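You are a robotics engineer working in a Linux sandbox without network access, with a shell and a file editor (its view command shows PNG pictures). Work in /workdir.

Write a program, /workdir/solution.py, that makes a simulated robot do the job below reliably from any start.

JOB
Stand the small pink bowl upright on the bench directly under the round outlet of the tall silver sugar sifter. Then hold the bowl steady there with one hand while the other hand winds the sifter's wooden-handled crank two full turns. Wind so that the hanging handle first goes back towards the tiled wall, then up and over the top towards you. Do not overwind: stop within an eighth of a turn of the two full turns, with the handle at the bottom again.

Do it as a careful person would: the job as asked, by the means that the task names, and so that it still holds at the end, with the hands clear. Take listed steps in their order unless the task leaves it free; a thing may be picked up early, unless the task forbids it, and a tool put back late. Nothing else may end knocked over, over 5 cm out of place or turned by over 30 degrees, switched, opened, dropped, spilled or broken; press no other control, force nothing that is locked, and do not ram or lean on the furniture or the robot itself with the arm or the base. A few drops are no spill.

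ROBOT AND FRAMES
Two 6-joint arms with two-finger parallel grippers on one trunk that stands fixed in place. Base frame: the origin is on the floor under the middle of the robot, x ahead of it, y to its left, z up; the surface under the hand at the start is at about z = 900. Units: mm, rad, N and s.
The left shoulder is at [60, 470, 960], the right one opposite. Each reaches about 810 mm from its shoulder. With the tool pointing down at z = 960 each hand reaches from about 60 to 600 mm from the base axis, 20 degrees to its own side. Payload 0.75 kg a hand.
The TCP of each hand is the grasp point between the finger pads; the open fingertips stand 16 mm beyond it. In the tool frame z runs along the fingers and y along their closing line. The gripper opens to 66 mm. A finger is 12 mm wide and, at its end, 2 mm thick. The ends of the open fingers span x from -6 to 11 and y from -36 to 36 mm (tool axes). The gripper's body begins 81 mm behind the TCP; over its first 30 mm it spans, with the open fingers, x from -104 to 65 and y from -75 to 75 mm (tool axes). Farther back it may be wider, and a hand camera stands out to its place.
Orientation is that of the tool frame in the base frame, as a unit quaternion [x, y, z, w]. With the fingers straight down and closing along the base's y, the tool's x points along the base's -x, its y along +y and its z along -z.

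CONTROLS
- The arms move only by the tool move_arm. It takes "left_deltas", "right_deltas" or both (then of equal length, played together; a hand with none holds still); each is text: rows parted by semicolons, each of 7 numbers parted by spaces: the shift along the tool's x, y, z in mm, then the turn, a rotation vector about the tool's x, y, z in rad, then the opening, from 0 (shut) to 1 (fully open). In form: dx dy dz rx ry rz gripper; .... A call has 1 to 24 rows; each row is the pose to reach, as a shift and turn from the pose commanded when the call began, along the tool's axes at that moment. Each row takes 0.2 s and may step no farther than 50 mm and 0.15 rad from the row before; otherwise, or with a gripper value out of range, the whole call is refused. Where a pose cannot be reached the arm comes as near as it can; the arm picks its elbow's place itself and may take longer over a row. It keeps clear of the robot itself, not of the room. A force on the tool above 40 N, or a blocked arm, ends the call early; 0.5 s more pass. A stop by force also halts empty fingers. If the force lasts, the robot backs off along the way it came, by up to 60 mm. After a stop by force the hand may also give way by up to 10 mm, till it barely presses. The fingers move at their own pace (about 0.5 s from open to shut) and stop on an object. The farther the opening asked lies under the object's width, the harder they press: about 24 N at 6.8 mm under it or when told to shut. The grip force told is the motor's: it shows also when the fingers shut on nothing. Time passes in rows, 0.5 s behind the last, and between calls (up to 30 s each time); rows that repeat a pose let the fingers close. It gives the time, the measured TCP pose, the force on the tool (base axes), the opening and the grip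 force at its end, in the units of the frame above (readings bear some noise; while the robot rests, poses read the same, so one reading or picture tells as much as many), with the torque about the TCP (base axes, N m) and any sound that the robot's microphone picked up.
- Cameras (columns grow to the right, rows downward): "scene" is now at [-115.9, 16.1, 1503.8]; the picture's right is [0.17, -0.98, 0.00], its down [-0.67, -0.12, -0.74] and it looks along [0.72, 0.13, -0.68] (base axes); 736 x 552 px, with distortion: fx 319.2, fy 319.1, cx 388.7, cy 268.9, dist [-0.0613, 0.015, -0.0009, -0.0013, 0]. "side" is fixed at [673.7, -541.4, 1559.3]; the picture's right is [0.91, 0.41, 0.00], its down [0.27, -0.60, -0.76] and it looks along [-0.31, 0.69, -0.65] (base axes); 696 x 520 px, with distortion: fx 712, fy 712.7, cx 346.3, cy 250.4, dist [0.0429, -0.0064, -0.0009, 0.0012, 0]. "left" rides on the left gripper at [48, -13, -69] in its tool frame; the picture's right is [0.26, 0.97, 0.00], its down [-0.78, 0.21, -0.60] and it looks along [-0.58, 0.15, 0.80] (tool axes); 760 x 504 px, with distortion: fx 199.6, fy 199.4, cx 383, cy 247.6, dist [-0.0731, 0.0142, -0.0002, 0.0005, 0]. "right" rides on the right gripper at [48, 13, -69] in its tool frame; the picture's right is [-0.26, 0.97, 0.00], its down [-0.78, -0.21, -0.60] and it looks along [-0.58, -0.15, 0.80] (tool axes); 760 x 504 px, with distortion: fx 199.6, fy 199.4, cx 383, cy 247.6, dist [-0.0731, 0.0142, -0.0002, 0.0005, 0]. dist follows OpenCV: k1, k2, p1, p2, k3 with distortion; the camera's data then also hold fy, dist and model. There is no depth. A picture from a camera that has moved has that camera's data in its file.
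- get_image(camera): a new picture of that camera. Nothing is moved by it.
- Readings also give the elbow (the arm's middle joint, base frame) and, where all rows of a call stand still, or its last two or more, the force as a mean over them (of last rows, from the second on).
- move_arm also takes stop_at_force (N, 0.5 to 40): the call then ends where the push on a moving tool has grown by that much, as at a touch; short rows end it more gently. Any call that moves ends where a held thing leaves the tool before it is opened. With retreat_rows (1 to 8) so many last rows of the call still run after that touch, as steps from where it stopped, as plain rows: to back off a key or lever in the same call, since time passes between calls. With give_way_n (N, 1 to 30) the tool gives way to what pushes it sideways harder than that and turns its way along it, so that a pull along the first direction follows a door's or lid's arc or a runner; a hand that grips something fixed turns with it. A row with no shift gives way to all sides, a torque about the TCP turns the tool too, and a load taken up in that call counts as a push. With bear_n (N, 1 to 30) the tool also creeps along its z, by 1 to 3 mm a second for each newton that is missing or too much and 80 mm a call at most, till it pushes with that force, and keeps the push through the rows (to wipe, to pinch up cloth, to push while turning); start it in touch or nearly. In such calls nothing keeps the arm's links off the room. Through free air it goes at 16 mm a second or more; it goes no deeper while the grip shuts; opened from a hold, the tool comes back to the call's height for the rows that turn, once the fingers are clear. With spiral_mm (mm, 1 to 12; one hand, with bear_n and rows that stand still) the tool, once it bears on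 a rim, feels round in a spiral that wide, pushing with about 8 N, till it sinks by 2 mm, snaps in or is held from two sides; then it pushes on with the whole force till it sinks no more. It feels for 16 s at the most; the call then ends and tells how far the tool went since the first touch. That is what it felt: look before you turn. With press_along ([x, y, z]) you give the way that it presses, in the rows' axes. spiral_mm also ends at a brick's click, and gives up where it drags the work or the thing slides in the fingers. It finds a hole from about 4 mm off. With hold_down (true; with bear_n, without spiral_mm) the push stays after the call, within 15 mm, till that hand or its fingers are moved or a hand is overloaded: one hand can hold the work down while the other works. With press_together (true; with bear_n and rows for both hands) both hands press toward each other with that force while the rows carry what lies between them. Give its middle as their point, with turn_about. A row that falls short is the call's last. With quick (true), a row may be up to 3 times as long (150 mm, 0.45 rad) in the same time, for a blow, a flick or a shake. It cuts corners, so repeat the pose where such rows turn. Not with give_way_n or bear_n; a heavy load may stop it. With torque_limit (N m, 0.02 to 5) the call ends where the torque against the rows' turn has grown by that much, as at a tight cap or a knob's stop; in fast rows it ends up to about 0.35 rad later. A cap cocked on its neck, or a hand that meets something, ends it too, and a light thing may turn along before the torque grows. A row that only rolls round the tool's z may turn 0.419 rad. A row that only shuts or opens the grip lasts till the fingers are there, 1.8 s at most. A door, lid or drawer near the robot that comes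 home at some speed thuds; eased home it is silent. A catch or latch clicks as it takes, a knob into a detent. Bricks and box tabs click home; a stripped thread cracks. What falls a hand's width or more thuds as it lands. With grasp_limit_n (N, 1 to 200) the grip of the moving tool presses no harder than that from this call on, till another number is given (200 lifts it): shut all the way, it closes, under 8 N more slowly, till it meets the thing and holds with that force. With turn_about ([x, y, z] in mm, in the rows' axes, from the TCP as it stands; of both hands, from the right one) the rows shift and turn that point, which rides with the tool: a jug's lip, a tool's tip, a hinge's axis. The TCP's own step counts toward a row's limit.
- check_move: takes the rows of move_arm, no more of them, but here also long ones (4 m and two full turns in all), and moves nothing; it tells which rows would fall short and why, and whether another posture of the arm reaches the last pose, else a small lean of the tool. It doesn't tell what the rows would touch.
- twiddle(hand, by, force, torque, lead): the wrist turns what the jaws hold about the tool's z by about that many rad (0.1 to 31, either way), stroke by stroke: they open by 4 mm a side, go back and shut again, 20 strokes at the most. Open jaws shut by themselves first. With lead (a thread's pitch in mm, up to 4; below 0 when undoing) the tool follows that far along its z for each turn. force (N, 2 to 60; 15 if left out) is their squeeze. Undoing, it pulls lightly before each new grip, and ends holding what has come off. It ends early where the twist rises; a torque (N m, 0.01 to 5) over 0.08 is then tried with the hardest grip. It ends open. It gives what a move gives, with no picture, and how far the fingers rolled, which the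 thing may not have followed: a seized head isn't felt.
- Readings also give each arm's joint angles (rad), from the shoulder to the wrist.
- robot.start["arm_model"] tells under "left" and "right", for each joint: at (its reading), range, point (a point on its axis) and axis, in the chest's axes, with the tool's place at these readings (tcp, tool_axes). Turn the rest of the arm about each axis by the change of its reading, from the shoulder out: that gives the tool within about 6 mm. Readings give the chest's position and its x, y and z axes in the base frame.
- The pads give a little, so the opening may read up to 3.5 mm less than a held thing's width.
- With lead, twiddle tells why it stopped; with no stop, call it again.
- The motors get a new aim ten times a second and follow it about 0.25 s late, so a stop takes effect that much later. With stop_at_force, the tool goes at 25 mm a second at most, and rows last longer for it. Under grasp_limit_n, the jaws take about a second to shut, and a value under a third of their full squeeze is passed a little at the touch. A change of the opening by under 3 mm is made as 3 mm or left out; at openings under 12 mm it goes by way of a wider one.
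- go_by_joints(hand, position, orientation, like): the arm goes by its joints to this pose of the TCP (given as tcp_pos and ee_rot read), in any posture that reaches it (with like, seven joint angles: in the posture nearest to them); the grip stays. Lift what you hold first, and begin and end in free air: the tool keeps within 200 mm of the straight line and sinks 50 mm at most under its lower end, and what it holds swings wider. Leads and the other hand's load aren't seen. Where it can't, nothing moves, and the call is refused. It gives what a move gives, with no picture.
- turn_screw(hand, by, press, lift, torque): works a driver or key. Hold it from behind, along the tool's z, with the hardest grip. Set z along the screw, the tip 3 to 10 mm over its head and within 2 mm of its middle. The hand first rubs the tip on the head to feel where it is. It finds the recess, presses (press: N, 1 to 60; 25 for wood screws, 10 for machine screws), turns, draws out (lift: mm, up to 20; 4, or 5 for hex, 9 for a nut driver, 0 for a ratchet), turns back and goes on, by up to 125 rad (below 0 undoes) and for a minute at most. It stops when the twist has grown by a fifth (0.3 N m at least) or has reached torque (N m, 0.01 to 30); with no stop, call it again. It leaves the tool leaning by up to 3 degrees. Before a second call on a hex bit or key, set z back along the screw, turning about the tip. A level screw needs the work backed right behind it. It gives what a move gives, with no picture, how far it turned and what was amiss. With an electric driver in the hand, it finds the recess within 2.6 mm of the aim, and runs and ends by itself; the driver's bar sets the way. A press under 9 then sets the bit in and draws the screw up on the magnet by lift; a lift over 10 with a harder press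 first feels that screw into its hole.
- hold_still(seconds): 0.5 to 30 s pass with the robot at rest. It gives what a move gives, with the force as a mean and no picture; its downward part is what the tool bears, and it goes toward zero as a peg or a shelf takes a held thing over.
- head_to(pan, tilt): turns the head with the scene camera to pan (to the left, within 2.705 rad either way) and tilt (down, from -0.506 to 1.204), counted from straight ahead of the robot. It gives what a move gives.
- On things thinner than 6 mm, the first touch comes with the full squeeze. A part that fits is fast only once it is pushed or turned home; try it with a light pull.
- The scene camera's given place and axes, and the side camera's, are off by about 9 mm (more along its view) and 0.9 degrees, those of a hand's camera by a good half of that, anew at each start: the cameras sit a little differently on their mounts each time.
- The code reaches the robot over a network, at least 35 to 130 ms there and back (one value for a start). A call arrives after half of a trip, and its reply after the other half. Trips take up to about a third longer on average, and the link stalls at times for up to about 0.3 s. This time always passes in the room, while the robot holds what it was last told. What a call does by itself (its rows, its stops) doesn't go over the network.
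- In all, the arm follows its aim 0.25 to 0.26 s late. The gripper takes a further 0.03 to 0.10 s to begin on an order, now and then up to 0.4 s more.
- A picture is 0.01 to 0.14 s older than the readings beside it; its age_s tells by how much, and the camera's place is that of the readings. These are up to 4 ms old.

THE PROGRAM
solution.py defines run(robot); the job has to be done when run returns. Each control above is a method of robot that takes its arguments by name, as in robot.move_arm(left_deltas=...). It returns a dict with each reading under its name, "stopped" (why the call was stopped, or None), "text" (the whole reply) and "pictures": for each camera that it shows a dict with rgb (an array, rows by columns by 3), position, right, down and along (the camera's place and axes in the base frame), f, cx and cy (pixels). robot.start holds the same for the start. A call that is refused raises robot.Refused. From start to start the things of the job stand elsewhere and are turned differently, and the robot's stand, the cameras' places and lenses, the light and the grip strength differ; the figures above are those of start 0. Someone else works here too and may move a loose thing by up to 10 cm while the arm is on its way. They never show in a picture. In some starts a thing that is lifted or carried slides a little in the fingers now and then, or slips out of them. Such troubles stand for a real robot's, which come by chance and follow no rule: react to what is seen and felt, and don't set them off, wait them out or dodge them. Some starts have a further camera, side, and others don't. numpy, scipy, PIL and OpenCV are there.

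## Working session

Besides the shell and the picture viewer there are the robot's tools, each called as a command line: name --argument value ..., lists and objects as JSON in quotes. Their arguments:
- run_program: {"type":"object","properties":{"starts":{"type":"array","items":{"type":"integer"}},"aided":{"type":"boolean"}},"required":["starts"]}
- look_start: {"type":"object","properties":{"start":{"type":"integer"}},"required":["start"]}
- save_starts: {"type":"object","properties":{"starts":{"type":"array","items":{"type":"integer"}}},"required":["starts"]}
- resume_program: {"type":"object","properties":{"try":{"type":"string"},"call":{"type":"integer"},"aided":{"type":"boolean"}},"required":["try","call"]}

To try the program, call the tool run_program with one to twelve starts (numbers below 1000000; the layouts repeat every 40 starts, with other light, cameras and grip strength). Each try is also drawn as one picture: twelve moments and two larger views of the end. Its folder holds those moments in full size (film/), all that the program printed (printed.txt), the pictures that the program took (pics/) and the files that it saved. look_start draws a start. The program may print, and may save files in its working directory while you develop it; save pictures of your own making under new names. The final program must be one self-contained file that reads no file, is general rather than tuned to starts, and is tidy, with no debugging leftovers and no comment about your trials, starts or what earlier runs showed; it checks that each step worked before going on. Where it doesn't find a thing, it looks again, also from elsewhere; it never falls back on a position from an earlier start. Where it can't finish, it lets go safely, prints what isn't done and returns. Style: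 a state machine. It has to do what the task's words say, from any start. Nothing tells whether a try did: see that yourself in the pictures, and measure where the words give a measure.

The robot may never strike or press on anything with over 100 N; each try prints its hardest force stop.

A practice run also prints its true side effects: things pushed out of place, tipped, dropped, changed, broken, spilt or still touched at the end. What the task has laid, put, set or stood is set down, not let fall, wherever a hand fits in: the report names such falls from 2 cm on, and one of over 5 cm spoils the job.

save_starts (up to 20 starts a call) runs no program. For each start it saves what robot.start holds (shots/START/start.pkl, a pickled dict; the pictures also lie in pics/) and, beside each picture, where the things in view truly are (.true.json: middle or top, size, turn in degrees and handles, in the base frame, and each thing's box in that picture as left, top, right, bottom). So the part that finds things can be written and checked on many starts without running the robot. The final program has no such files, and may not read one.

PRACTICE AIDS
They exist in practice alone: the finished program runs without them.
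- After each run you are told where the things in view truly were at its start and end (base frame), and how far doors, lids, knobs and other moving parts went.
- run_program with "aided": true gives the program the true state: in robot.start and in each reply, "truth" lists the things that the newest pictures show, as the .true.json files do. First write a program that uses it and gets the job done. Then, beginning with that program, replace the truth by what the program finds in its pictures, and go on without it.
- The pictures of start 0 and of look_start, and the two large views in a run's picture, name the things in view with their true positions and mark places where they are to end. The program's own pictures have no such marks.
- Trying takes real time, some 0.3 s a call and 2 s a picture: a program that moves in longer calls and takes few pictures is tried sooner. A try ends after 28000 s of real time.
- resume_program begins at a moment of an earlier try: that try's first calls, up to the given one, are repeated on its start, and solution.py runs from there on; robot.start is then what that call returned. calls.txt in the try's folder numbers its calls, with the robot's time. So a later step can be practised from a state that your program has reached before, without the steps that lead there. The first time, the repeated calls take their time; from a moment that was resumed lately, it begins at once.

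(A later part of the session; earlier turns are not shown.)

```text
== take_handle  call 156 t=177
  158 r z [ 1.  0. -1.] [0.2 0.1 0.1] clear 0.52 n 641 spot [-1.  2.  3.] angle 551 score 0.42 (true 549.7)
  164 r z [ 0.  1. -1.] [-0.1 -0.1  0.3] clear 0.56 n 493 spot [-1.  2.  3.] angle 578 score 0.42 (true 577.3)
       phase -140 lag 2 open 31 gap 31.6 | handle y -97 side 3.0 depth -2.8 | f [9. 8. 2.] q [ 62.  30. 114.  38.  68. 162.]
  167 r z [0. 1. 3.] [0.1 0.8 0.2] clear 0.37 n 657 spot [-1.  2.  3.] angle 611 score 0.32 (true 608.9)
       phase -111 lag -2 open 31 gap 31.2 | handle y -101 side 1.3 depth 2.6 | f [-1. -4.  3.] q [ 62.  33. 114.  40.  88. 178.]
  171 r z [0. 2. 2.] [ 0.2  0.8 -0.5] clear 0.31 n 611 spot [-1.  2.  4.] angle None (true 639.9)
       phase -82 lag -1 open 0 gap 23.2 | handle y -100 side 0.4 depth 0.1 | f [2. 2. 7.] q [ 61.  38. 114.  41.  95. 186.]
  175 r z [ 0. -0. -2.] [-0.2 -0.2 -0. ] clear 0.53 n 493 spot [-1.  2.  4.] angle 666 score 0.44 (true 666.2)
       phase -52 lag 1 open 0 gap 23.2 | handle y -101 side -0.2 depth 2.6 | f [-15.  -6.   1.] q [ 60.  45. 114.  41.  92. 185.]
  178 r z [ 1.  0. -2.] [ 0.1 -0.1 -0. ] clear 0.50 n 473 spot [-1.  2.  4.] angle 693 score 0.39 (true 693.9)
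       phase -23 lag 4 open 0 gap 20.8 | handle y -104 side -1.1 depth 8.4 | f [-20.  -8.  -0.] q [ 58.  52. 114.  39.  78. 175.]
  181 r z [ 1. -0. -1.] [ 0.1 -0.  -0.1] clear 0.52 n 403 spot [-1.  2.  4.] angle 721 score 0.43 (true 721.2)
       phase 6 lag 5 open 0 gap 20.4 | handle y -104 side -1.5 depth 8.7 | f [-1.  1. -1.] q [ 59.  57. 114.  29.  56. 169.]
== leave_handle  call 181 t=205
== find_crank  call 185 t=210
  186 r z [ 1.  0. -3.] [ 0.6 -0.2 -0.1] clear 0.54 n 395 spot [-1.  2.  4.] angle 721 score 0.49 (true 721.5)
== let_go  call 186 t=210
  196 l z [ 1.  1. -1.] [ 0.3  0.3 -0.6] clear 0.52 n 350 spot [ 7. 10.  5.]
  196 bowl [597.  31. 932.] tilt 4 clear 0.60 pink 0.82 | tilt 0 err [9. 9. 4.] | gap 29.6

start 15: the program ran to its end; ended at 234 s after 202 calls; force stops 0; side effects: none; picture: runs/024_start15/film.png
truly, at the start (base frame, mm): small bowl middle [490.0, 146.0, 928.0], turned 129.0 degrees; sugar sifter stand top [590.0, 20.0, 900.0], turned 180.0 degrees; sugar sifter crank middle [590.0, -65.0, 1033.0], turned to 0.0 degrees (shut 0.0, open 360.0); egg wash bowl middle [390.0, -200.0, 920.0], turned 180.0 degrees; plum pastry middle [369.0, 210.0, 915.0]; chilled pie in its tin middle [512.0, -200.0, 915.0], turned 180.0 degrees; poppy seed mill crank middle [590.0, 345.0, 1033.0], turned to 0.0 degrees (shut 0.0, open 360.0)
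truly, at the end (base frame, mm): small bowl middle [592.0, 23.0, 928.0], turned 130.0 degrees; sugar sifter stand top [590.0, 20.0, 900.0], turned 180.0 degrees; sugar sifter crank middle [594.0, -65.0, 1033.0], turned to 723.5 degrees (shut 0.0, open 360.0); plum pastry middle [369.0, 210.0, 915.0]; egg wash bowl middle [390.0, -200.0, 920.0], turned 180.0 degrees; chilled pie in its tin middle [512.0, -200.0, 915.0], turned 180.0 degrees; poppy seed mill crank middle [590.0, 345.0, 1033.0], turned to 0.0 degrees (shut 0.0, open 360.0); rolling pin middle [530.0, -500.0, 928.0], turned -90.0 degrees; glazing brush middle [685.0, -210.0, 906.0], turned -90.0 degrees; small steel bowl middle [590.0, 430.0, 930.0], turned 180.0 degrees; dough ball middle [710.0, -380.0, 919.0]; dough ball middle [710.0, -500.0, 920.0]; baking tray middle [740.0, -500.0, 908.0], turned -90.0 degrees; nozzle drawer middle [381.0, -400.0, 697.0], slid to 0.0 (shut 0.0, open 370.0)
truly, parts that move: sugar sifter crank turns from 0 (shut) to 360 (open) degrees: 0 at the start, 0 to 723.5 on the way, 723.5 at the end; poppy seed mill crank turns from 0 (shut) to 360 (open) degrees: 0 at the start, 0 to 0 on the way, 0 at the end; nozzle drawer slides from 0 (shut) to 370 (open) mm: 0 at the start, 0 to 0 on the way, 0 at the end
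ue 517.6)
       phase 159 lag 1 open 31 gap 31.5 | handle y -108 side -3.4 depth 1.9 | f [-2. -4.  2.] q [  49.   74.  111.  -38. -100.  143.]
  150 r z [ 1. -1.  1.] [-0.2 -0.1  0.3] clear 0.55 n 258 spot [ 6. -1. -0.] angle 550 score 0.38 (true 549.8)
       phase 192 lag 2 open 31 gap 31.4 | handle y -103 side -3.9 depth -2.3 | f [-3. -5.  4.] q [  52.   80.  111.  -39. -134.  117.]
== leave_handle  call 150 t=175
== find_crank  call 154 t=180
  155 r z [-0.  2.  4.] [-0.5  0.6 -0.6] clear 0.70 n 164 spot [ 6. -1. -1.] angle 549 score 0.48 (true 549.9)
overlap 85.9
== take_handle  call 161 t=188
  163 r z [ 2.  0. -1.] [ 0.4 -0.2  0.3] clear 0.49 n 630 spot [ 6. -0. -0.] angle 550 score 0.40 (true 549.9)
  169 r z [-1. -0.  1.] [-0.  -0.5  0.2] clear 0.49 n 445 spot [ 6. -0.  0.] angle 577 score 0.43 (true 576.5)
       phase -140 lag 3 open 31 gap 30.2 | handle y -93 side 2.0 depth -7.2 | f [8. 7. 4.] q [ 60.  32. 109.  39.  75. 174.]
  172 r z [0. 0. 5.] [-0.   0.7  0.1] clear 0.38 n 654 spot [ 6. -0. -0.] angle 613 score 0.33 (true 610.4)
       phase -111 lag -4 open 31 gap 30.2 | handle y -98 side -0.0 depth 0.2 | f [-2. -3.  2.] q [ 61.  35. 110.  41.  94. 189.]
  176 r z [-0.  1.  2.] [ 0.3  0.5 -0.2] clear 0.30 n 598 spot [ 6. -1.  1.] angle None (true 641.1)
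       phase -82 lag 1 open 0 gap 23.2 | handle y -98 side 1.3 depth 0.1 | f [-0.  0.  4.] q [ 60.  39. 110.  42. 100. 197.]
  180 r z [-1.  1. -2.] [-0.1  0.   0.2] clear 0.53 n 484 spot [ 6. -1.  1.] angle 668 score 0.44 (true 667.9)
       phase -53 lag -0 open 0 gap 23.1 | handle y -98 side -0.4 depth -2.0 | f [-3.  3.  7.] q [ 59.  47. 110.  42.  97. 196.]
  183 r z [ 0.  0. -1.] [ 0.1 -0.1  0.1] clear 0.48 n 463 spot [ 6. -1.  1.] angle 694 score 0.37 (true 695.0)
       phase -23 lag 2 open 0 gap 23.2 | handle y -101 side -0.6 depth 3.3 | f [-21.  -8.   0.] q [ 57.  54. 110.  41.  84. 187.]
  186 r z [-0.  0. -1.] [ 0.4 -0.2  0.1] clear 0.53 n 379 spot [ 6. -1.  0.] angle 723 score 0.43 (true 723.1)
       phase 6 lag 3 open 0 gap 22.7 | handle y -102 side -0.9 depth 4.8 | f [-10.  -4.   0.] q [ 57.  59. 110.  32.  61. 178.]
== leave_handle  call 186 t=214
== find_crank  call 190 t=219
  191 r z [-0.  0. -3.] [ 0.3 -0.2 -0.1] clear 0.53 n 361 spot [ 6. -1.  0.] angle 723 score 0.45 (true 723.5)
== let_go  call 191 t=219
  201 l z [ 1. -1. -0.] [0.1 0.1 0. ] clear 0.57 n 420 spot [3. 9. 0.]
  201 bowl [597.  30. 928.] tilt 4 clear 0.62 pink 0.83 | tilt 0 err [ 5.  7. -0.] | gap 30.5

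start 21: the program ran to its end; ended at 242 s after 217 calls; force stops 0; side effects: none; picture: runs/024_start21/film.png
truly, at the start (base frame, mm): small bowl middle [385.0, 102.0, 928.0], turned 15.0 degrees; sugar sifter stand top [590.0, 70.0, 900.0], turned 180.0 degrees; sugar sifter crank middle [590.0, -15.0, 1033.0], turned to 0.0 degrees (shut 0.0, open 360.0); plum pastry middle [369.0, 260.0, 915.0]; egg wash bowl middle [390.0, -150.0, 920.0], turned 180.0 degrees; chilled pie in its tin middle [512.0, -150.0, 915.0], turned 180.0 degrees; poppy seed mill crank middle [590.0, 395.0, 1033.0], turned to 0.0 degrees (shut 0.0, open 360.0)
truly, at the end (base frame, mm): small bowl middle [591.0, 72.0, 928.0], turned 44.0 degrees; sugar sifter stand top [590.0, 70.0, 900.0], turned 180.0 degrees; sugar sifter crank middle [596.0, -15.0, 1034.0], turned to 725.3 degrees (shut 0.0, open 360.0); plum pastry middle [369.0, 260.0, 915.0]; egg wash bowl middle [390.0, -150.0, 920.0], turned 180.0 degrees; chilled pie in its tin middle [512.0, -150.0, 915.0], turned 180.0 degrees; poppy seed mill crank middle [590.0, 395.0, 1033.0], turned to 0.0 degrees (shut 0.0, open 360.0); rolling pin middle [530.0, -450.0, 928.0], turned -90.0 degrees; dough ball middle [710.0, -330.0, 919.0]; glazing brush middle [685.0, -160.0, 906.0], turned -90.0 degrees; small steel bowl middle [590.0, 480.0, 930.0], turned 180.0 degrees; dough ball middle [710.0, -450.0, 920.0]; baking tray middle [740.0, -450.0, 908.0], turned -90.0 degrees; nozzle drawer middle [381.0, -350.0, 697.0], slid to 0.0 (shut 0.0, open 370.0); dough ball middle [710.0, -570.0, 919.0]
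truly, parts that move: sugar sifter crank turns from 0 (shut) to 360 (open) degrees: 0 at the start, 0 to 725.3 on the way, 725.3 at the end; poppy seed mill crank turns from 0 (shut) to 360 (open) degrees: 0 at the start, 0 to 0 on the way, 0 at the end; nozzle drawer slides from 0 (shut) to 370 (open) mm: 0 at the start, 0 to 0 on the way, 0 at the end
5 | handle y -97 side -5.1 depth -9.3 | f [-19. -16.   2.] q [  58.   90.   91.  -37. -127.  107.]
== leave_handle  call 157 t=173
== find_crank  call 161 t=178
  162 r z [-0.  1.  6.] [-0.5  0.3 -0.1] clear 0.65 n 206 spot [-1.  2. -6.] angle 548 score 0.51 (true 549.2)
overlap 64.9
== take_handle  call 168 t=186
  170 r z [ 3.  0. -5.] [-0.2 -0.2 -0. ] clear 0.50 n 726 spot [-0.  2. -6.] angle 550 score 0.42 (true 549.2)
  176 r z [ 0. -0. -1.] [-0.3 -0.1  0.2] clear 0.51 n 520 spot [ 0.  3. -6.] angle 576 score 0.43 (true 576.2)
       phase -141 lag 3 open 31 gap 30.4 | handle y -95 side 3.1 depth -4.3 | f [11.  9.  3.] q [ 66.  46.  90.  42.  76. 174.]
  179 r z [-1. -0.  3.] [-0.2  0.6  0.2] clear 0.38 n 654 spot [ 0.  3. -6.] angle 609 score 0.34 (true 606.9)
       phase -112 lag -1 open 31 gap 30.4 | handle y -100 side 2.8 depth 4.0 | f [ 0. -3.  2.] q [ 67.  48.  91.  43.  94. 192.]
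  183 r z [-1.  1. -0.] [-0.3  0.2 -0.5] clear 0.35 n 612 spot [ 0.  2. -5.] angle 658 score 0.25 (true 639.0)
       phase -82 lag -1 open 0 gap 23.1 | handle y -99 side 1.4 depth 0.3 | f [-9. -7.  0.] q [ 66.  52.  91.  43. 102. 200.]
  187 r z [-1. -1. -3.] [-0.6 -0.4  0. ] clear 0.51 n 494 spot [ 0.  3. -5.] angle 659 score 0.43 (true 659.0)
       phase -53 lag 8 open 0 gap 18.9 | handle y -109 side 1.0 depth 17.2 | f [-14.  -6.   0.] q [ 65.  59.  91.  43. 100. 198.]
== reseat  call 187 t=207
  193 r z [ 0.  0. -2.] [-0.3 -0.4 -0.1] clear 0.53 n 498 spot [-0.  3. -5.] angle 681 score 0.41 (true 682.6)
       phase -41 lag -2 open 0 gap 24.0 | handle y -95 side 0.1 depth -6.3 | f [-4.  1.  4.] q [ 64.  62.  91.  43.  94. 195.]
  196 r z [ 1. -1. -1.] [ 0.2 -0.2  0. ] clear 0.51 n 491 spot [-0.  3. -5.] angle 703 score 0.40 (true 704.7)
       phase -17 lag -1 open 0 gap 23.1 | handle y -97 side -0.4 depth -3.0 | f [-2.  3.  4.] q [ 62.  67.  91.  42.  81. 185.]
  200 r z [-0. -0. -0.] [ 0.3  0.2 -0. ] clear 0.50 n 452 spot [-0.  3. -5.] angle 724 score 0.45 (true 725.2)
       phase 6 lag 2 open 31 gap 31.6 | handle y -105 side -4.7 depth 2.6 | f [-10.  -5.  -1.] q [ 61.  70.  91.  38.  64. 176.]
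== leave_handle  call 200 t=221
== find_crank  call 204 t=226
  205 r z [ 1. -0. -2.] [ 0.6 -0.1  0. ] clear 0.61 n 423 spot [-0.  2. -5.] angle 724 score 0.52 (true 725.3)
== let_go  call 205 t=226
  216 l z [1. 0. 0.] [ 0.3  0.1 -0.1] clear 0.62 n 433 spot [-12. -10.  -6.]
  216 bowl [581.  61. 922.] tilt 5 clear 0.67 pink 0.80 | tilt 0 err [-10. -11.  -6.] | gap 30.4

start 4: the program ran to its end; ended at 222 s after 205 calls; force stops 0; side effects: none; picture: runs/024_start4/film.png
truly, at the start (base frame, mm): small bowl middle [412.0, 85.0, 928.0], turned -26.0 degrees; sugar sifter stand top [590.0, 120.0, 900.0], turned 180.0 degrees; sugar sifter crank middle [590.0, 35.0, 1033.0], turned to 0.0 degrees (shut 0.0, open 360.0); egg wash bowl middle [390.0, -100.0, 920.0], turned 180.0 degrees; plum pastry middle [369.0, 310.0, 915.0]; chilled pie in its tin middle [512.0, -100.0, 915.0], turned 180.0 degrees; poppy seed mill crank middle [590.0, 445.0, 1033.0], turned to 0.0 degrees (shut 0.0, open 360.0)
truly, at the end (base frame, mm): small bowl middle [591.0, 118.0, 928.0], turned -15.0 degrees; sugar sifter stand top [590.0, 120.0, 900.0], turned 180.0 degrees; sugar sifter crank middle [590.0, 35.0, 1033.0], turned to 719.6 degrees (shut 0.0, open 360.0); plum pastry middle [369.0, 310.0, 915.0]; rolling pin middle [530.0, -400.0, 928.0], turned -90.0 degrees; poppy seed mill crank middle [590.0, 445.0, 1033.0], turned to 0.0 degrees (shut 0.0, open 360.0); egg wash bowl middle [390.0, -100.0, 920.0], turned 180.0 degrees; chilled pie in its tin middle [512.0, -100.0, 915.0], turned 180.0 degrees; dough ball middle [710.0, -280.0, 919.0]; dough ball middle [710.0, -400.0, 920.0]; small steel bowl middle [590.0, 530.0, 930.0],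 turned 180.0 degrees; glazing brush middle [685.0, -110.0, 906.0], turned -90.0 degrees; baking tray middle [740.0, -400.0, 908.0], turned -90.0 degrees; dough ball middle [710.0, -520.0, 919.0]; nozzle drawer middle [381.0, -300.0, 697.0], slid to 0.0 (shut 0.0, open 370.0)
truly, parts that move: sugar sifter crank turns from 0 (shut) to 360 (open) degrees: 0 at the start, 0 to 719.6 on the way, 719.6 at the end; poppy seed mill crank turns from 0 (shut) to 360 (open) degrees: 0 at the start, 0 to 0 on the way, 0 at the end; nozzle drawer slides from 0 (shut) to 370 (open) mm: 0 at the start, 0 to 0 on the way, 0 at the end
 0.36 (true 518.9)
       phase 159 lag 0 open 31 gap 31.1 | handle y -115 side -5.0 depth 6.4 | f [3. 0. 6.] q [ 64. 108.  45. -36. -68. 136.]
  149 r z [1. 0. 1.] [ 0.5 -0.4  0. ] clear 0.43 n 320 spot [ 7.  1. -4.] angle 549 score 0.32 (true 548.9)
       phase 192 lag 3 open 31 gap 30.9 | handle y -102 side -4.4 depth -6.7 | f [-23. -21.   1.] q [ 66. 114.  45. -40. -99. 116.]
== leave_handle  call 149 t=159
== find_crank  call 153 t=164
  154 r z [1. 1. 5.] [-1.2  0.4  0.3] clear 0.58 n 218 spot [ 7.  2. -4.] angle 549 score 0.46 (true 549.2)
overlap 30.5
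== take_handle  call 160 t=172
  162 r z [ 1.  1. -3.] [ 0.2 -0.1  0. ] clear 0.50 n 790 spot [ 7.  1. -4.] angle 550 score 0.38 (true 549.2)
  168 r z [ 0. -0. -2.] [-0.   0.2  0.3] clear 0.47 n 553 spot [ 7.  2. -4.] angle 578 score 0.39 (true 577.7)
       phase -141 lag 1 open 31 gap 30.3 | handle y -93 side 1.9 depth -5.1 | f [11.  9.  3.] q [ 71.  73.  44.  40.  98. 189.]
  171 r z [-0. -0.  2.] [-0.1  0.5  0. ] clear 0.41 n 697 spot [ 8.  1. -4.] angle 613 score 0.35 (true 611.6)
       phase -112 lag -5 open 31 gap 30.3 | handle y -97 side 1.1 depth 1.4 | f [ 1. -1.  5.] q [ 72.  75.  45.  41. 115. 209.]
  175 r z [-1. -0.  0.] [ 0.1  0.4 -0.3] clear 0.41 n 673 spot [ 8.  1. -3.] angle 642 score 0.36 (true 641.0)
       phase -82 lag -4 open 0 gap 23.6 | handle y -93 side -0.8 depth -7.2 | f [-13.  -9.   0.] q [ 72.  79.  44.  40. 122. 218.]
  178 r z [ 1. -0. -2.] [-0.4 -0.4  0. ] clear 0.48 n 570 spot [ 7.  1. -3.] angle 666 score 0.41 (true 667.3)
       phase -53 lag 1 open 0 gap 23.3 | handle y -101 side -0.9 depth 1.6 | f [-18. -10.  -0.] q [ 70.  86.  44.  40. 120. 216.]
  181 r z [ 0. -0. -1.] [ 0.1 -0.3  0.2] clear 0.47 n 550 spot [ 7.  1. -4.] angle 696 score 0.37 (true 696.2)
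       phase -23 lag 1 open 0 gap 22.3 | handle y -105 side -1.1 depth 6.9 | f [6. 8. 4.] q [ 68.  92.  46.  40. 105. 204.]
  185 r z [ 1. -0. -0.] [0.2 0.  0.3] clear 0.45 n 566 spot [ 7.  1. -4.] angle 719 score 0.36 (true 719.4)
       phase 6 lag 7 open 31 gap 32.1 | handle y -108 side -6.9 depth 9.8 | f [1. 6. 1.] q [ 66.  97.  45.  40.  86. 186.]
== leave_handle  call 185 t=199
== find_crank  call 189 t=204
  190 r z [-0. -0. -2.] [0.5 0.1 0.1] clear 0.60 n 479 spot [ 8.  1. -4.] angle 719 score 0.47 (true 719.6)
== let_go  call 190 t=204
  204 l z [-0. -1.  0.] [0.3 0.1 0.1] clear 0.60 n 407 spot [-6.  6. -1.]
  204 bowl [584. 122. 926.] tilt 1 clear 0.61 pink 0.75 | tilt 0 err [-7.  4. -2.] | gap 30.1

start 39: the program ran to its end; ended at 239 s after 220 calls; force stops 0; side effects: none; picture: runs/024_start39/film.png
truly, at the start (base frame, mm): small bowl middle [422.0, 44.0, 928.0], turned 148.0 degrees; sugar sifter stand top [590.0, 120.0, 900.0], turned -180.0 degrees; sugar sifter crank middle [590.0, 35.0, 1033.0], turned to 0.0 degrees (shut 0.0, open 360.0); egg wash bowl middle [390.0, -100.0, 920.0], turned 180.0 degrees; plum pastry middle [369.0, 310.0, 915.0]; chilled pie in its tin middle [512.0, -100.0, 915.0], turned 180.0 degrees; poppy seed mill crank middle [590.0, 445.0, 1033.0], turned to 0.0 degrees (shut 0.0, open 360.0); rolling pin middle [530.0, -400.0, 928.0], turned -90.0 degrees
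truly, at the end (base frame, mm): small bowl middle [593.0, 121.0, 928.0], turned 166.0 degrees; sugar sifter stand top [590.0, 120.0, 900.0], turned -180.0 degrees; sugar sifter crank middle [595.0, 35.0, 1033.0], turned to 724.4 degrees (shut 0.0, open 360.0); plum pastry middle [369.0, 310.0, 915.0]; rolling pin middle [530.0, -400.0, 928.0], turned -90.0 degrees; poppy seed mill crank middle [590.0, 445.0, 1033.0], turned to 0.0 degrees (shut 0.0, open 360.0); egg wash bowl middle [390.0, -100.0, 920.0], turned 180.0 degrees; chilled pie in its tin middle [512.0, -100.0, 915.0], turned 180.0 degrees; dough ball middle [710.0, -280.0, 919.0]; dough ball middle [710.0, -400.0, 920.0]; small steel bowl middle [590.0, 530.0, 930.0], turned 180.0 degrees; glazing brush middle [685.0, -110.0, 906.0], turned -90.0 degrees; baking tray middle [740.0, -400.0, 908.0], turned -90.0 degrees; dough ball middle [710.0, -520.0, 919.0]; nozzle drawer middle [381.0, -300.0, 697.0], slid to 0.0 (shut 0.0, open 370.0)
truly, parts that move: sugar sifter crank turns from 0 (shut) to 360 (open) degrees: 0 at the start, -0.1 to 724.4 on the way, 724.4 at the end; poppy seed mill crank turns from 0 (shut) to 360 (open) degrees: 0 at the start, 0 to 0 on the way, 0 at the end; nozzle drawer slides from 0 (shut) to 370 (open) mm: 0 at the start, 0 to 0 on the way, 0 at the end
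)
       phase 159 lag 1 open 31 gap 31.9 | handle y -109 side -2.8 depth 2.5 | f [2. 0. 3.] q [ 65. 100.  62. -39. -82. 128.]
  164 r z [ 1. -0.  0.] [-0.4  0.1 -0.1] clear 0.44 n 277 spot [-4. -4.  0.] angle 550 score 0.32 (true 549.8)
       phase 192 lag 2 open 31 gap 31.9 | handle y -102 side -4.1 depth -3.6 | f [-2. -7.  4.] q [  67.  104.   62.  -41. -113.  104.]
== leave_handle  call 164 t=176
== find_crank  call 168 t=180
  169 r z [-0.  1.  5.] [-0.9  0.7 -0.7] clear 0.70 n 185 spot [-4. -4.  0.] angle 549 score 0.49 (true 549.9)
overlap 41.4
== take_handle  call 175 t=189
  177 r z [-0.  3.  0.] [ 0.9 -0.   0.2] clear 0.49 n 760 spot [-4. -3.  1.] angle 550 score 0.41 (true 549.9)
  183 r z [1. 1. 2.] [0.1 0.7 0.4] clear 0.48 n 471 spot [-4. -3.  1.] angle 580 score 0.44 (true 578.2)
       phase -140 lag -0 open 31 gap 31.2 | handle y -93 side 0.8 depth -4.6 | f [25. 20. 11.] q [ 73.  63.  61.  40.  84. 179.]
  186 r z [0. 1. 3.] [ 0.1  0.7 -0. ] clear 0.39 n 693 spot [-4. -3.  2.] angle 614 score 0.34 (true 612.4)
       phase -111 lag -5 open 31 gap 31.2 | handle y -93 side 0.5 depth -4.3 | f [-5. -7. -1.] q [ 74.  65.  62.  40. 101. 199.]
  190 r z [ 0.  0. -1.] [ 0.3 -0.2 -0.2] clear 0.38 n 642 spot [-4. -3.  2.] angle 644 score 0.37 (true 644.2)
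       phase -82 lag -6 open 0 gap 23.6 | handle y -92 side -0.8 depth -10.2 | f [-13. -11.   0.] q [ 74.  70.  61.  40. 108. 208.]
  193 r z [ 1.  0. -1.] [-0.  -0.2 -0.2] clear 0.44 n 538 spot [-4. -3.  2.] angle 669 score 0.40 (true 668.6)
       phase -53 lag -1 open 0 gap 23.6 | handle y -95 side -0.8 depth -6.1 | f [-23. -14.  -0.] q [ 72.  76.  62.  41. 105. 206.]
  196 r z [ 0. -0. -1.] [ 0.3 -0.4 -0.1] clear 0.43 n 520 spot [-4. -3.  2.] angle 697 score 0.38 (true 697.3)
       phase -23 lag -0 open 0 gap 23.2 | handle y -99 side -0.1 depth -0.7 | f [-12.  -6.   0.] q [ 70.  82.  62.  40.  92. 196.]
  200 r z [ 1. -1.  0.] [0.4 0.2 0.4] clear 0.49 n 474 spot [-4. -3.  2.] angle 723 score 0.41 (true 724.1)
       phase 6 lag 3 open 31 gap 31.9 | handle y -108 side -5.7 depth 6.4 | f [1. 3. 3.] q [ 67.  87.  61.  38.  73. 178.]
== leave_handle  call 200 t=215
== find_crank  call 204 t=220
  205 r z [ 1.  1. -3.] [ 0.7 -0.5  0.2] clear 0.54 n 426 spot [-4. -3.  2.] angle 723 score 0.47 (true 724.4)
== let_go  call 205 t=220
  219 l z [ 2. -1.  0.] [0.3 0.4 0.1] clear 0.58 n 434 spot [-10.  -4.  -6.]
  219 bowl [586. 116. 923.] tilt 5 clear 0.65 pink 0.85 | tilt 0 err [-7. -5. -5.] | gap 30.4

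start 34: the program ran to its end; ended at 240 s after 219 calls; force stops 0; side effects: none; picture: runs/024_start34/film.png
truly, at the start (base frame, mm): small bowl middle [411.0, -20.0, 928.0], turned 90.0 degrees; sugar sifter stand top [640.0, 20.0, 900.0], turned -180.0 degrees; sugar sifter crank middle [640.0, -65.0, 1033.0], turned to 0.0 degrees (shut 0.0, open 360.0); egg wash bowl middle [440.0, -200.0, 920.0], turned 180.0 degrees; plum pastry middle [419.0, 210.0, 915.0]; chilled pie in its tin middle [562.0, -200.0, 915.0], turned 180.0 degrees
truly, at the end (base frame, mm): small bowl middle [637.0, 24.0, 928.0], turned 136.0 degrees; sugar sifter stand top [640.0, 20.0, 900.0], turned -180.0 degrees; sugar sifter crank middle [636.0, -65.0, 1033.0], turned to 717.0 degrees (shut 0.0, open 360.0); plum pastry middle [419.0, 210.0, 915.0]; egg wash bowl middle [440.0, -200.0, 920.0], turned 180.0 degrees; chilled pie in its tin middle [562.0, -200.0, 915.0], turned 180.0 degrees; poppy seed mill crank middle [640.0, 345.0, 1033.0], turned to 0.0 degrees (shut 0.0, open 360.0); rolling pin middle [580.0, -500.0, 928.0], turned -90.0 degrees; small steel bowl middle [640.0, 430.0, 930.0], turned 180.0 degrees; glazing brush middle [735.0, -210.0, 906.0], turned -90.0 degrees; dough ball middle [760.0, -380.0, 919.0]; nozzle drawer middle [431.0, -400.0, 697.0], slid to 0.0 (shut 0.0, open 370.0); dough ball middle [760.0, -500.0, 920.0]
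truly, parts that move: sugar sifter crank turns from 0 (shut) to 360 (open) degrees: 0 at the start, 0 to 717 on the way, 717 at the end; poppy seed mill crank turns from 0 (shut) to 360 (open) degrees: 0 at the start, 0 to 0 on the way, 0 at the end; nozzle drawer slides from 0 (shut) to 370 (open) mm: 0 at the start, 0 to 0 on the way, 0 at the end

       phase 159 lag 2 open 31 gap 31.4 | handle y -112 side -6.9 depth 5.7 | f [-4. -2.  3.] q [ 47.  91.  78. -36. -93. 148.]
  165 r z [1. 1. 3.] [-0.4 -0.5  0.5] clear 0.55 n 272 spot [ 0. -3. -6.] angle 550 score 0.40 (true 549.6)
       phase 192 lag 2 open 31 gap 31.2 | handle y -105 side -4.8 depth 0.3 | f [7. 1. 6.] q [  49.   97.   78.  -37. -126.  125.]
== leave_handle  call 165 t=180
== find_crank  call 169 t=184
  170 r z [-1.  1.  4.] [-0.7  0.1 -0.4] clear 0.64 n 189 spot [ 1. -4. -6.] angle 549 score 0.48 (true 550.3)
overlap 50.5
== take_handle  call 176 t=192
  178 r z [ 2.  1. -2.] [0.6 0.4 0.2] clear 0.48 n 669 spot [ 0. -3. -5.] angle 552 score 0.43 (true 550.3)
  184 r z [ 0.  1. -1.] [0.1 0.2 0.3] clear 0.53 n 506 spot [ 1. -3. -5.] angle 578 score 0.42 (true 578.3)
       phase -139 lag 2 open 31 gap 31.7 | handle y -96 side 2.4 depth -3.5 | f [18.  8.  7.] q [ 55.  52.  78.  43.  88. 175.]
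  187 r z [-0.  1.  2.] [0.3 0.6 0. ] clear 0.40 n 651 spot [ 1. -3. -5.] angle 614 score 0.36 (true 611.9)
       phase -110 lag -4 open 31 gap 31.7 | handle y -100 side 2.3 depth 5.0 | f [-21. -14. -10.] q [ 56.  54.  79.  43. 106. 192.]
  191 r z [-1. -0. -3.] [ 0.2 -0.4 -0.1] clear 0.45 n 604 spot [ 1. -3. -4.] angle 638 score 0.37 (true 638.3)
       phase -81 lag 1 open 0 gap 21.1 | handle y -104 side -0.1 depth 5.9 | f [-15.  -8.  -2.] q [ 55.  59.  79.  43. 112. 199.]
  194 r z [-0. -0. -2.] [ 0.  -0.3 -0.1] clear 0.51 n 501 spot [ 1. -3. -5.] angle 664 score 0.40 (true 664.3)
       phase -52 lag 4 open 0 gap 19.7 | handle y -108 side -0.4 depth 12.4 | f [-32. -15.  -5.] q [ 54.  66.  79.  43. 109. 196.]
  197 r z [-0. -0. -1.] [ 0.1 -0.   0.2] clear 0.51 n 495 spot [ 1. -3. -5.] angle 690 score 0.41 (true 691.4)
       phase -23 lag 7 open 0 gap 18.7 | handle y -110 side -1.2 depth 17.8 | f [-16.  -5.  -0.] q [ 52.  73.  79.  42.  94. 184.]
  201 r z [ 1. -0. -0.] [0.3 0.1 0.4] clear 0.54 n 492 spot [ 1. -3. -5.] angle 715 score 0.45 (true 716.7)
       phase 6 lag 11 open 31 gap 32.6 | handle y -115 side -8.8 depth 18.1 | f [-9. -4. -6.] q [ 51.  77.  79.  40.  72. 171.]
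== leave_handle  call 201 t=219
== find_crank  call 205 t=224
  206 r z [ 1. -0. -3.] [ 0.7 -0.   0.2] clear 0.62 n 445 spot [ 1. -4. -5.] angle 716 score 0.52 (true 717.0)
== let_go  call 206 t=224
  218 l z [ 1. -0. -0.] [ 0.1  0.2 -0.1] clear 0.60 n 497 spot [ 6. 14. -1.]
  218 bowl [645.  37. 926.] tilt 3 clear 0.64 pink 0.74 | tilt 0 err [ 8. 13. -2.] | gap 30.5

start 19: the program ran to its end; ended at 274 s after 251 calls; force stops 0; side effects: none; picture: runs/024_start19/film.png
truly, at the start (base frame, mm): small bowl middle [337.0, 113.0, 928.0], turned 18.0 degrees; sugar sifter stand top [640.0, 70.0, 900.0], turned 180.0 degrees; sugar sifter crank middle [640.0, -15.0, 1033.0], turned to 0.0 degrees (shut 0.0, open 360.0); plum pastry middle [419.0, 260.0, 915.0]; egg wash bowl middle [440.0, -150.0, 920.0], turned 180.0 degrees; chilled pie in its tin middle [562.0, -150.0, 915.0], turned 180.0 degrees; poppy seed mill crank middle [640.0, 395.0, 1033.0], turned to 0.0 degrees (shut 0.0, open 360.0)
truly, at the end (base frame, mm): small bowl middle [641.0, 71.0, 928.0], turned 48.0 degrees; sugar sifter stand top [640.0, 70.0, 900.0], turned 180.0 degrees; sugar sifter crank middle [642.0, -15.0, 1033.0], turned to 721.6 degrees (shut 0.0, open 360.0); plum pastry middle [419.0, 260.0, 915.0]; egg wash bowl middle [440.0, -150.0, 920.0], turned 180.0 degrees; chilled pie in its tin middle [562.0, -150.0, 915.0], turned 180.0 degrees; poppy seed mill crank middle [640.0, 395.0, 1033.0], turned to 0.0 degrees (shut 0.0, open 360.0); rolling pin middle [580.0, -450.0, 928.0], turned -90.0 degrees; small steel bowl middle [640.0, 480.0, 930.0], turned 180.0 degrees; dough ball middle [760.0, -330.0, 919.0]; glazing brush middle [735.0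, -160.0, 906.0], turned -90.0 degrees; dough ball middle [760.0, -450.0, 920.0]; nozzle drawer middle [431.0, -350.0, 697.0], slid to 0.0 (shut 0.0, open 370.0); baking tray middle [790.0, -450.0, 908.0], turned -90.0 degrees
truly, parts that move: sugar sifter crank turns from 0 (shut) to 360 (open) degrees: 0 at the start, 0 to 721.6 on the way, 721.6 at the end; poppy seed mill crank turns from 0 (shut) to 360 (open) degrees: 0 at the start, 0 to 0 on the way, 0 at the end; nozzle drawer slides from 0 (shut) to 370 (open) mm: 0 at the start, 0 to 0 on the way, 0 at the end
)
  197 r z [ 1. -0. -1.] [-0.3  0.4  0.4] clear 0.53 n 506 spot [-1.  0. -3.] angle 577 score 0.41 (true 576.1)
       phase -141 lag 2 open 31 gap 30.6 | handle y -90 side 2.1 depth -8.8 | f [ 5.  3. -1.] q [ 61.  72.  44.  42.  94. 177.]
  200 r z [-1.  1.  1.] [-0.2  0.6 -0.1] clear 0.39 n 665 spot [-0.  0. -2.] angle 611 score 0.34 (true 608.9)
       phase -112 lag -2 open 31 gap 30.5 | handle y -98 side 2.3 depth 1.8 | f [-6. -8. -1.] q [ 62.  74.  44.  42. 113. 197.]
  204 r z [-1.  2.  1.] [-0.3  0.7 -0.7] clear 0.37 n 635 spot [-1.  0. -2.] angle 657 score 0.25 (true 632.5)
       phase -82 lag 1 open 0 gap 20.5 | handle y -100 side -0.6 depth 1.3 | f [5. 4. 5.] q [ 62.  78.  45.  41. 118. 205.]
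  208 r z [-1.  0. -3.] [-0.5 -0.1  0. ] clear 0.45 n 546 spot [-1.  1. -2.] angle 660 score 0.41 (true 660.3)
       phase -53 lag 7 open 0 gap 19.2 | handle y -107 side 0.5 depth 14.6 | f [-19.  -9.  -1.] q [ 61.  85.  44.  41. 116. 202.]
== reseat  call 208 t=223
   STOP call 212 stopped (right hand): the held thing left the tool; the commanded pose is now the measured one
  213 r z [ 0.  1. -2.] [-0.  -0.3 -0.1] clear 0.42 n 567 spot [-1.  1. -2.] angle 684 score 0.35 (true 684.9)
       phase -52 lag -15 open 0 gap 0.0 | handle y -81 side -0.5 depth -36.1 | f [4. 2. 3.] q [ 60.  85.  44.  41. 114. 203.]
== leave_handle  call 213 t=230
== find_crank  call 217 t=235
  218 r z [-1. -1. -1.] [ 0.1 -0.2  0.3] clear 0.52 n 471 spot [-1.  1. -2.] angle 684 score 0.48 (true 685.0)
overlap 24.8
== take_handle  call 218 t=235
  221 r z [-0. -0. -1.] [ 0.5 -0.1 -0. ] clear 0.57 n 473 spot [-1.  1. -2.] angle 684 score 0.51 (true 685.0)
  227 r z [-1.  0.  1.] [-0.  -0.2 -0.1] clear 0.47 n 549 spot [-1.  1. -2.] angle 704 score 0.38 (true 703.9)
       phase -15 lag 1 open 0 gap 23.0 | handle y -99 side -1.0 depth 0.3 | f [-26. -13.  -1.] q [ 58.  94.  43.  41.  97. 188.]
  231 r z [ 1. -1.  1.] [0.2 0.1 0.2] clear 0.44 n 541 spot [-1.  1. -2.] angle 721 score 0.37 (true 721.6)
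       phase 6 lag 5 open 31 gap 31.9 | handle y -110 side -7.6 depth 7.9 | f [1. 4. 1.] q [ 56.  96.  45.  41.  80. 174.]
== leave_handle  call 231 t=250
== find_crank  call 235 t=255
  236 r z [ 0. -0. -1.] [ 0.4 -0.3  0.1] clear 0.56 n 479 spot [-1.  1. -2.] angle 721 score 0.48 (true 721.6)
== let_go  call 236 t=255
  250 l z [ 2.  1. -0.] [ 0.1  0.3 -0.2] clear 0.58 n 386 spot [-4. -4.  0.]
  250 bowl [640.  67. 928.] tilt 5 clear 0.68 pink 0.79 | tilt 0 err [-1. -4.  0.] | gap 30.5

start 30: the program ran to its end; ended at 219 s after 198 calls; force stops 0; side effects: none; picture: runs/024_start30/film.png
truly, at the start (base frame, mm): small bowl middle [502.0, 109.0, 928.0], turned -120.0 degrees; sugar sifter stand top [640.0, 70.0, 900.0], turned -180.0 degrees; sugar sifter crank middle [640.0, -15.0, 1033.0], turned to 0.0 degrees (shut 0.0, open 360.0); plum pastry middle [419.0, 260.0, 915.0]; egg wash bowl middle [440.0, -150.0, 920.0], turned 180.0 degrees; chilled pie in its tin middle [562.0, -150.0, 915.0], turned 180.0 degrees; poppy seed mill crank middle [640.0, 395.0, 1033.0], turned to 0.0 degrees (shut 0.0, open 360.0)
truly, at the end (base frame, mm): small bowl middle [646.0, 69.0, 928.0], turned -101.0 degrees; sugar sifter stand top [640.0, 70.0, 900.0], turned -180.0 degrees; sugar sifter crank middle [640.0, -15.0, 1033.0], turned to 719.8 degrees (shut 0.0, open 360.0); plum pastry middle [419.0, 260.0, 915.0]; egg wash bowl middle [440.0, -150.0, 920.0], turned 180.0 degrees; poppy seed mill crank middle [640.0, 395.0, 1033.0], turned to 0.0 degrees (shut 0.0, open 360.0); chilled pie in its tin middle [562.0, -150.0, 915.0], turned 180.0 degrees; rolling pin middle [580.0, -450.0, 928.0], turned -90.0 degrees; small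 steel bowl middle [640.0, 480.0, 930.0], turned 180.0 degrees; dough ball middle [760.0, -330.0, 919.0]; glazing brush middle [735.0, -160.0, 906.0], turned -90.0 degrees; dough ball middle [760.0, -450.0, 920.0]; nozzle drawer middle [431.0, -350.0, 697.0], slid to 0.0 (shut 0.0, open 370.0); baking tray middle [790.0, -450.0, 908.0], turned -90.0 degrees
truly, parts that move: sugar sifter crank turns from 0 (shut) to 360 (open) degrees: 0 at the start, 0 to 719.8 on the way, 719.8 at the end; poppy seed mill crank turns from 0 (shut) to 360 (open) degrees: 0 at the start, 0 to 0 on the way, 0 at the end; nozzle drawer slides from 0 (shut) to 370 (open) mm: 0 at the start, 0 to 0 on the way, 0 at the end
7.7)
       phase 162 lag 5 open 31 gap 31.9 | handle y -111 side -5.2 depth -6.2 | f [10.  5.  2.] q [ 54. 111.  43. -36. -69. 139.]
  142 r z [ 0. -1.  1.] [ 0.4 -0.2  0.5] clear 0.49 n 289 spot [ 2.  6. -5.] angle 550 score 0.36 (true 550.8)
       phase 192 lag 2 open 31 gap 31.9 | handle y -113 side -5.1 depth -1.2 | f [9. 2. 4.] q [  55.  114.   44.  -38. -100.  120.]
== leave_handle  call 142 t=156
== find_crank  call 146 t=161
  147 r z [2. 1. 3.] [ 0.   0.1 -0.1] clear 0.59 n 210 spot [ 2.  5. -5.] angle 550 score 0.45 (true 551.0)
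overlap 19.7
== take_handle  call 153 t=169
  155 r z [ 3.  2. -5.] [-0.9  0.2  0.4] clear 0.49 n 731 spot [ 3.  6. -5.] angle 552 score 0.40 (true 551.0)
  161 r z [-2. -1.  0.] [-0.8  0.1  0.1] clear 0.48 n 441 spot [ 3.  5. -4.] angle 580 score 0.39 (true 579.7)
       phase -139 lag 1 open 31 gap 31.0 | handle y -97 side 2.7 depth 0.1 | f [29. 17. 11.] q [ 60.  74.  44.  42.  97. 173.]
  164 r z [-3. -1.  2.] [-0.8  1.   0.1] clear 0.36 n 653 spot [ 3.  5. -5.] angle 611 score 0.31 (true 611.5)
       phase -110 lag -1 open 31 gap 31.0 | handle y -99 side 2.0 depth 4.2 | f [-4. -4.  1.] q [ 61.  76.  43.  42. 116. 192.]
  168 r z [-2. -1.  4.] [-0.7  0.4 -0.3] clear 0.41 n 608 spot [ 3.  5. -4.] angle 645 score 0.34 (true 642.3)
       phase -81 lag -5 open 0 gap 23.6 | handle y -93 side -0.8 depth -8.2 | f [-13.  -8.  -0.] q [ 61.  80.  43.  42. 123. 199.]
  171 r z [-0. -0. -1.] [-0.8 -0.4 -0.2] clear 0.47 n 540 spot [ 3.  5. -3.] angle 666 score 0.42 (true 666.3)
       phase -52 lag 2 open 0 gap 23.2 | handle y -99 side -0.6 depth 1.3 | f [2. 6. 7.] q [ 60.  86.  44.  42. 119. 197.]
  174 r z [ 0. -0. -1.] [-0.6 -0.7 -0.2] clear 0.49 n 490 spot [ 2.  5. -3.] angle 693 score 0.37 (true 694.0)
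       phase -23 lag 4 open 0 gap 22.0 | handle y -102 side -1.4 depth 6.3 | f [-32. -15.   0.] q [ 58.  93.  43.  41. 105. 185.]
  177 r z [ 2. -0. -1.] [ 0.3 -0.2 -0.2] clear 0.48 n 442 spot [ 2.  5. -3.] angle 718 score 0.40 (true 719.6)
       phase 6 lag 8 open 0 gap 20.9 | handle y -104 side -2.3 depth 10.0 | f [2. 7. 1.] q [ 56.  98.  43.  40.  84. 168.]
== leave_handle  call 177 t=195
== find_crank  call 181 t=200
  182 r z [ 2.  1. -2.] [ 0.3 -0.2  0.4] clear 0.57 n 451 spot [ 2.  5. -4.] angle 719 score 0.49 (true 719.8)
== let_go  call 182 t=200
  197 l z [ 0. -1. -0.] [ 0.1 -0.   0.3] clear 0.60 n 402 spot [ 3. 10. -4.]
  197 bowl [650.  78. 923.] tilt 2 clear 0.62 pink 0.84 | tilt 0 err [ 4.  9. -5.] | gap 29.5

start 13: the program ran to its end; ended at 314 s after 291 calls; force stops 0; side effects: none; picture: runs/024_start13/film.png
truly, at the start (base frame, mm): small bowl middle [479.0, 102.0, 928.0], turned -119.0 degrees; sugar sifter stand top [640.0, 120.0, 900.0], turned -180.0 degrees; sugar sifter crank middle [640.0, 35.0, 1033.0], turned to 0.0 degrees (shut 0.0, open 360.0); egg wash bowl middle [440.0, -100.0, 920.0], turned 180.0 degrees; plum pastry middle [419.0, 310.0, 915.0]; chilled pie in its tin middle [562.0, -100.0, 915.0], turned 180.0 degrees; poppy seed mill crank middle [640.0, 445.0, 1033.0], turned to 0.0 degrees (shut 0.0, open 360.0)
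truly, at the end (base frame, mm): small bowl middle [644.0, 115.0, 928.0], turned -99.0 degrees; sugar sifter stand top [640.0, 120.0, 900.0], turned -180.0 degrees; sugar sifter crank middle [639.0, 35.0, 1033.0], turned to 719.4 degrees (shut 0.0, open 360.0); plum pastry middle [419.0, 310.0, 915.0]; egg wash bowl middle [440.0, -100.0, 920.0], turned 180.0 degrees; rolling pin middle [580.0, -400.0, 928.0], turned -90.0 degrees; poppy seed mill crank middle [640.0, 445.0, 1033.0], turned to 0.0 degrees (shut 0.0, open 360.0); chilled pie in its tin middle [562.0, -100.0, 915.0], turned 180.0 degrees; small steel bowl middle [640.0, 530.0, 930.0], turned 180.0 degrees; dough ball middle [760.0, -280.0, 919.0]; dough ball middle [760.0, -400.0, 920.0]; glazing brush middle [735.0, -110.0, 906.0], turned -90.0 degrees; nozzle drawer middle [431.0, -300.0, 697.0], slid to 0.0 (shut 0.0, open 370.0); baking tray middle [790.0, -400.0, 908.0], turned -90.0 degrees; dough ball middle [760.0, -520.0, 919.0]
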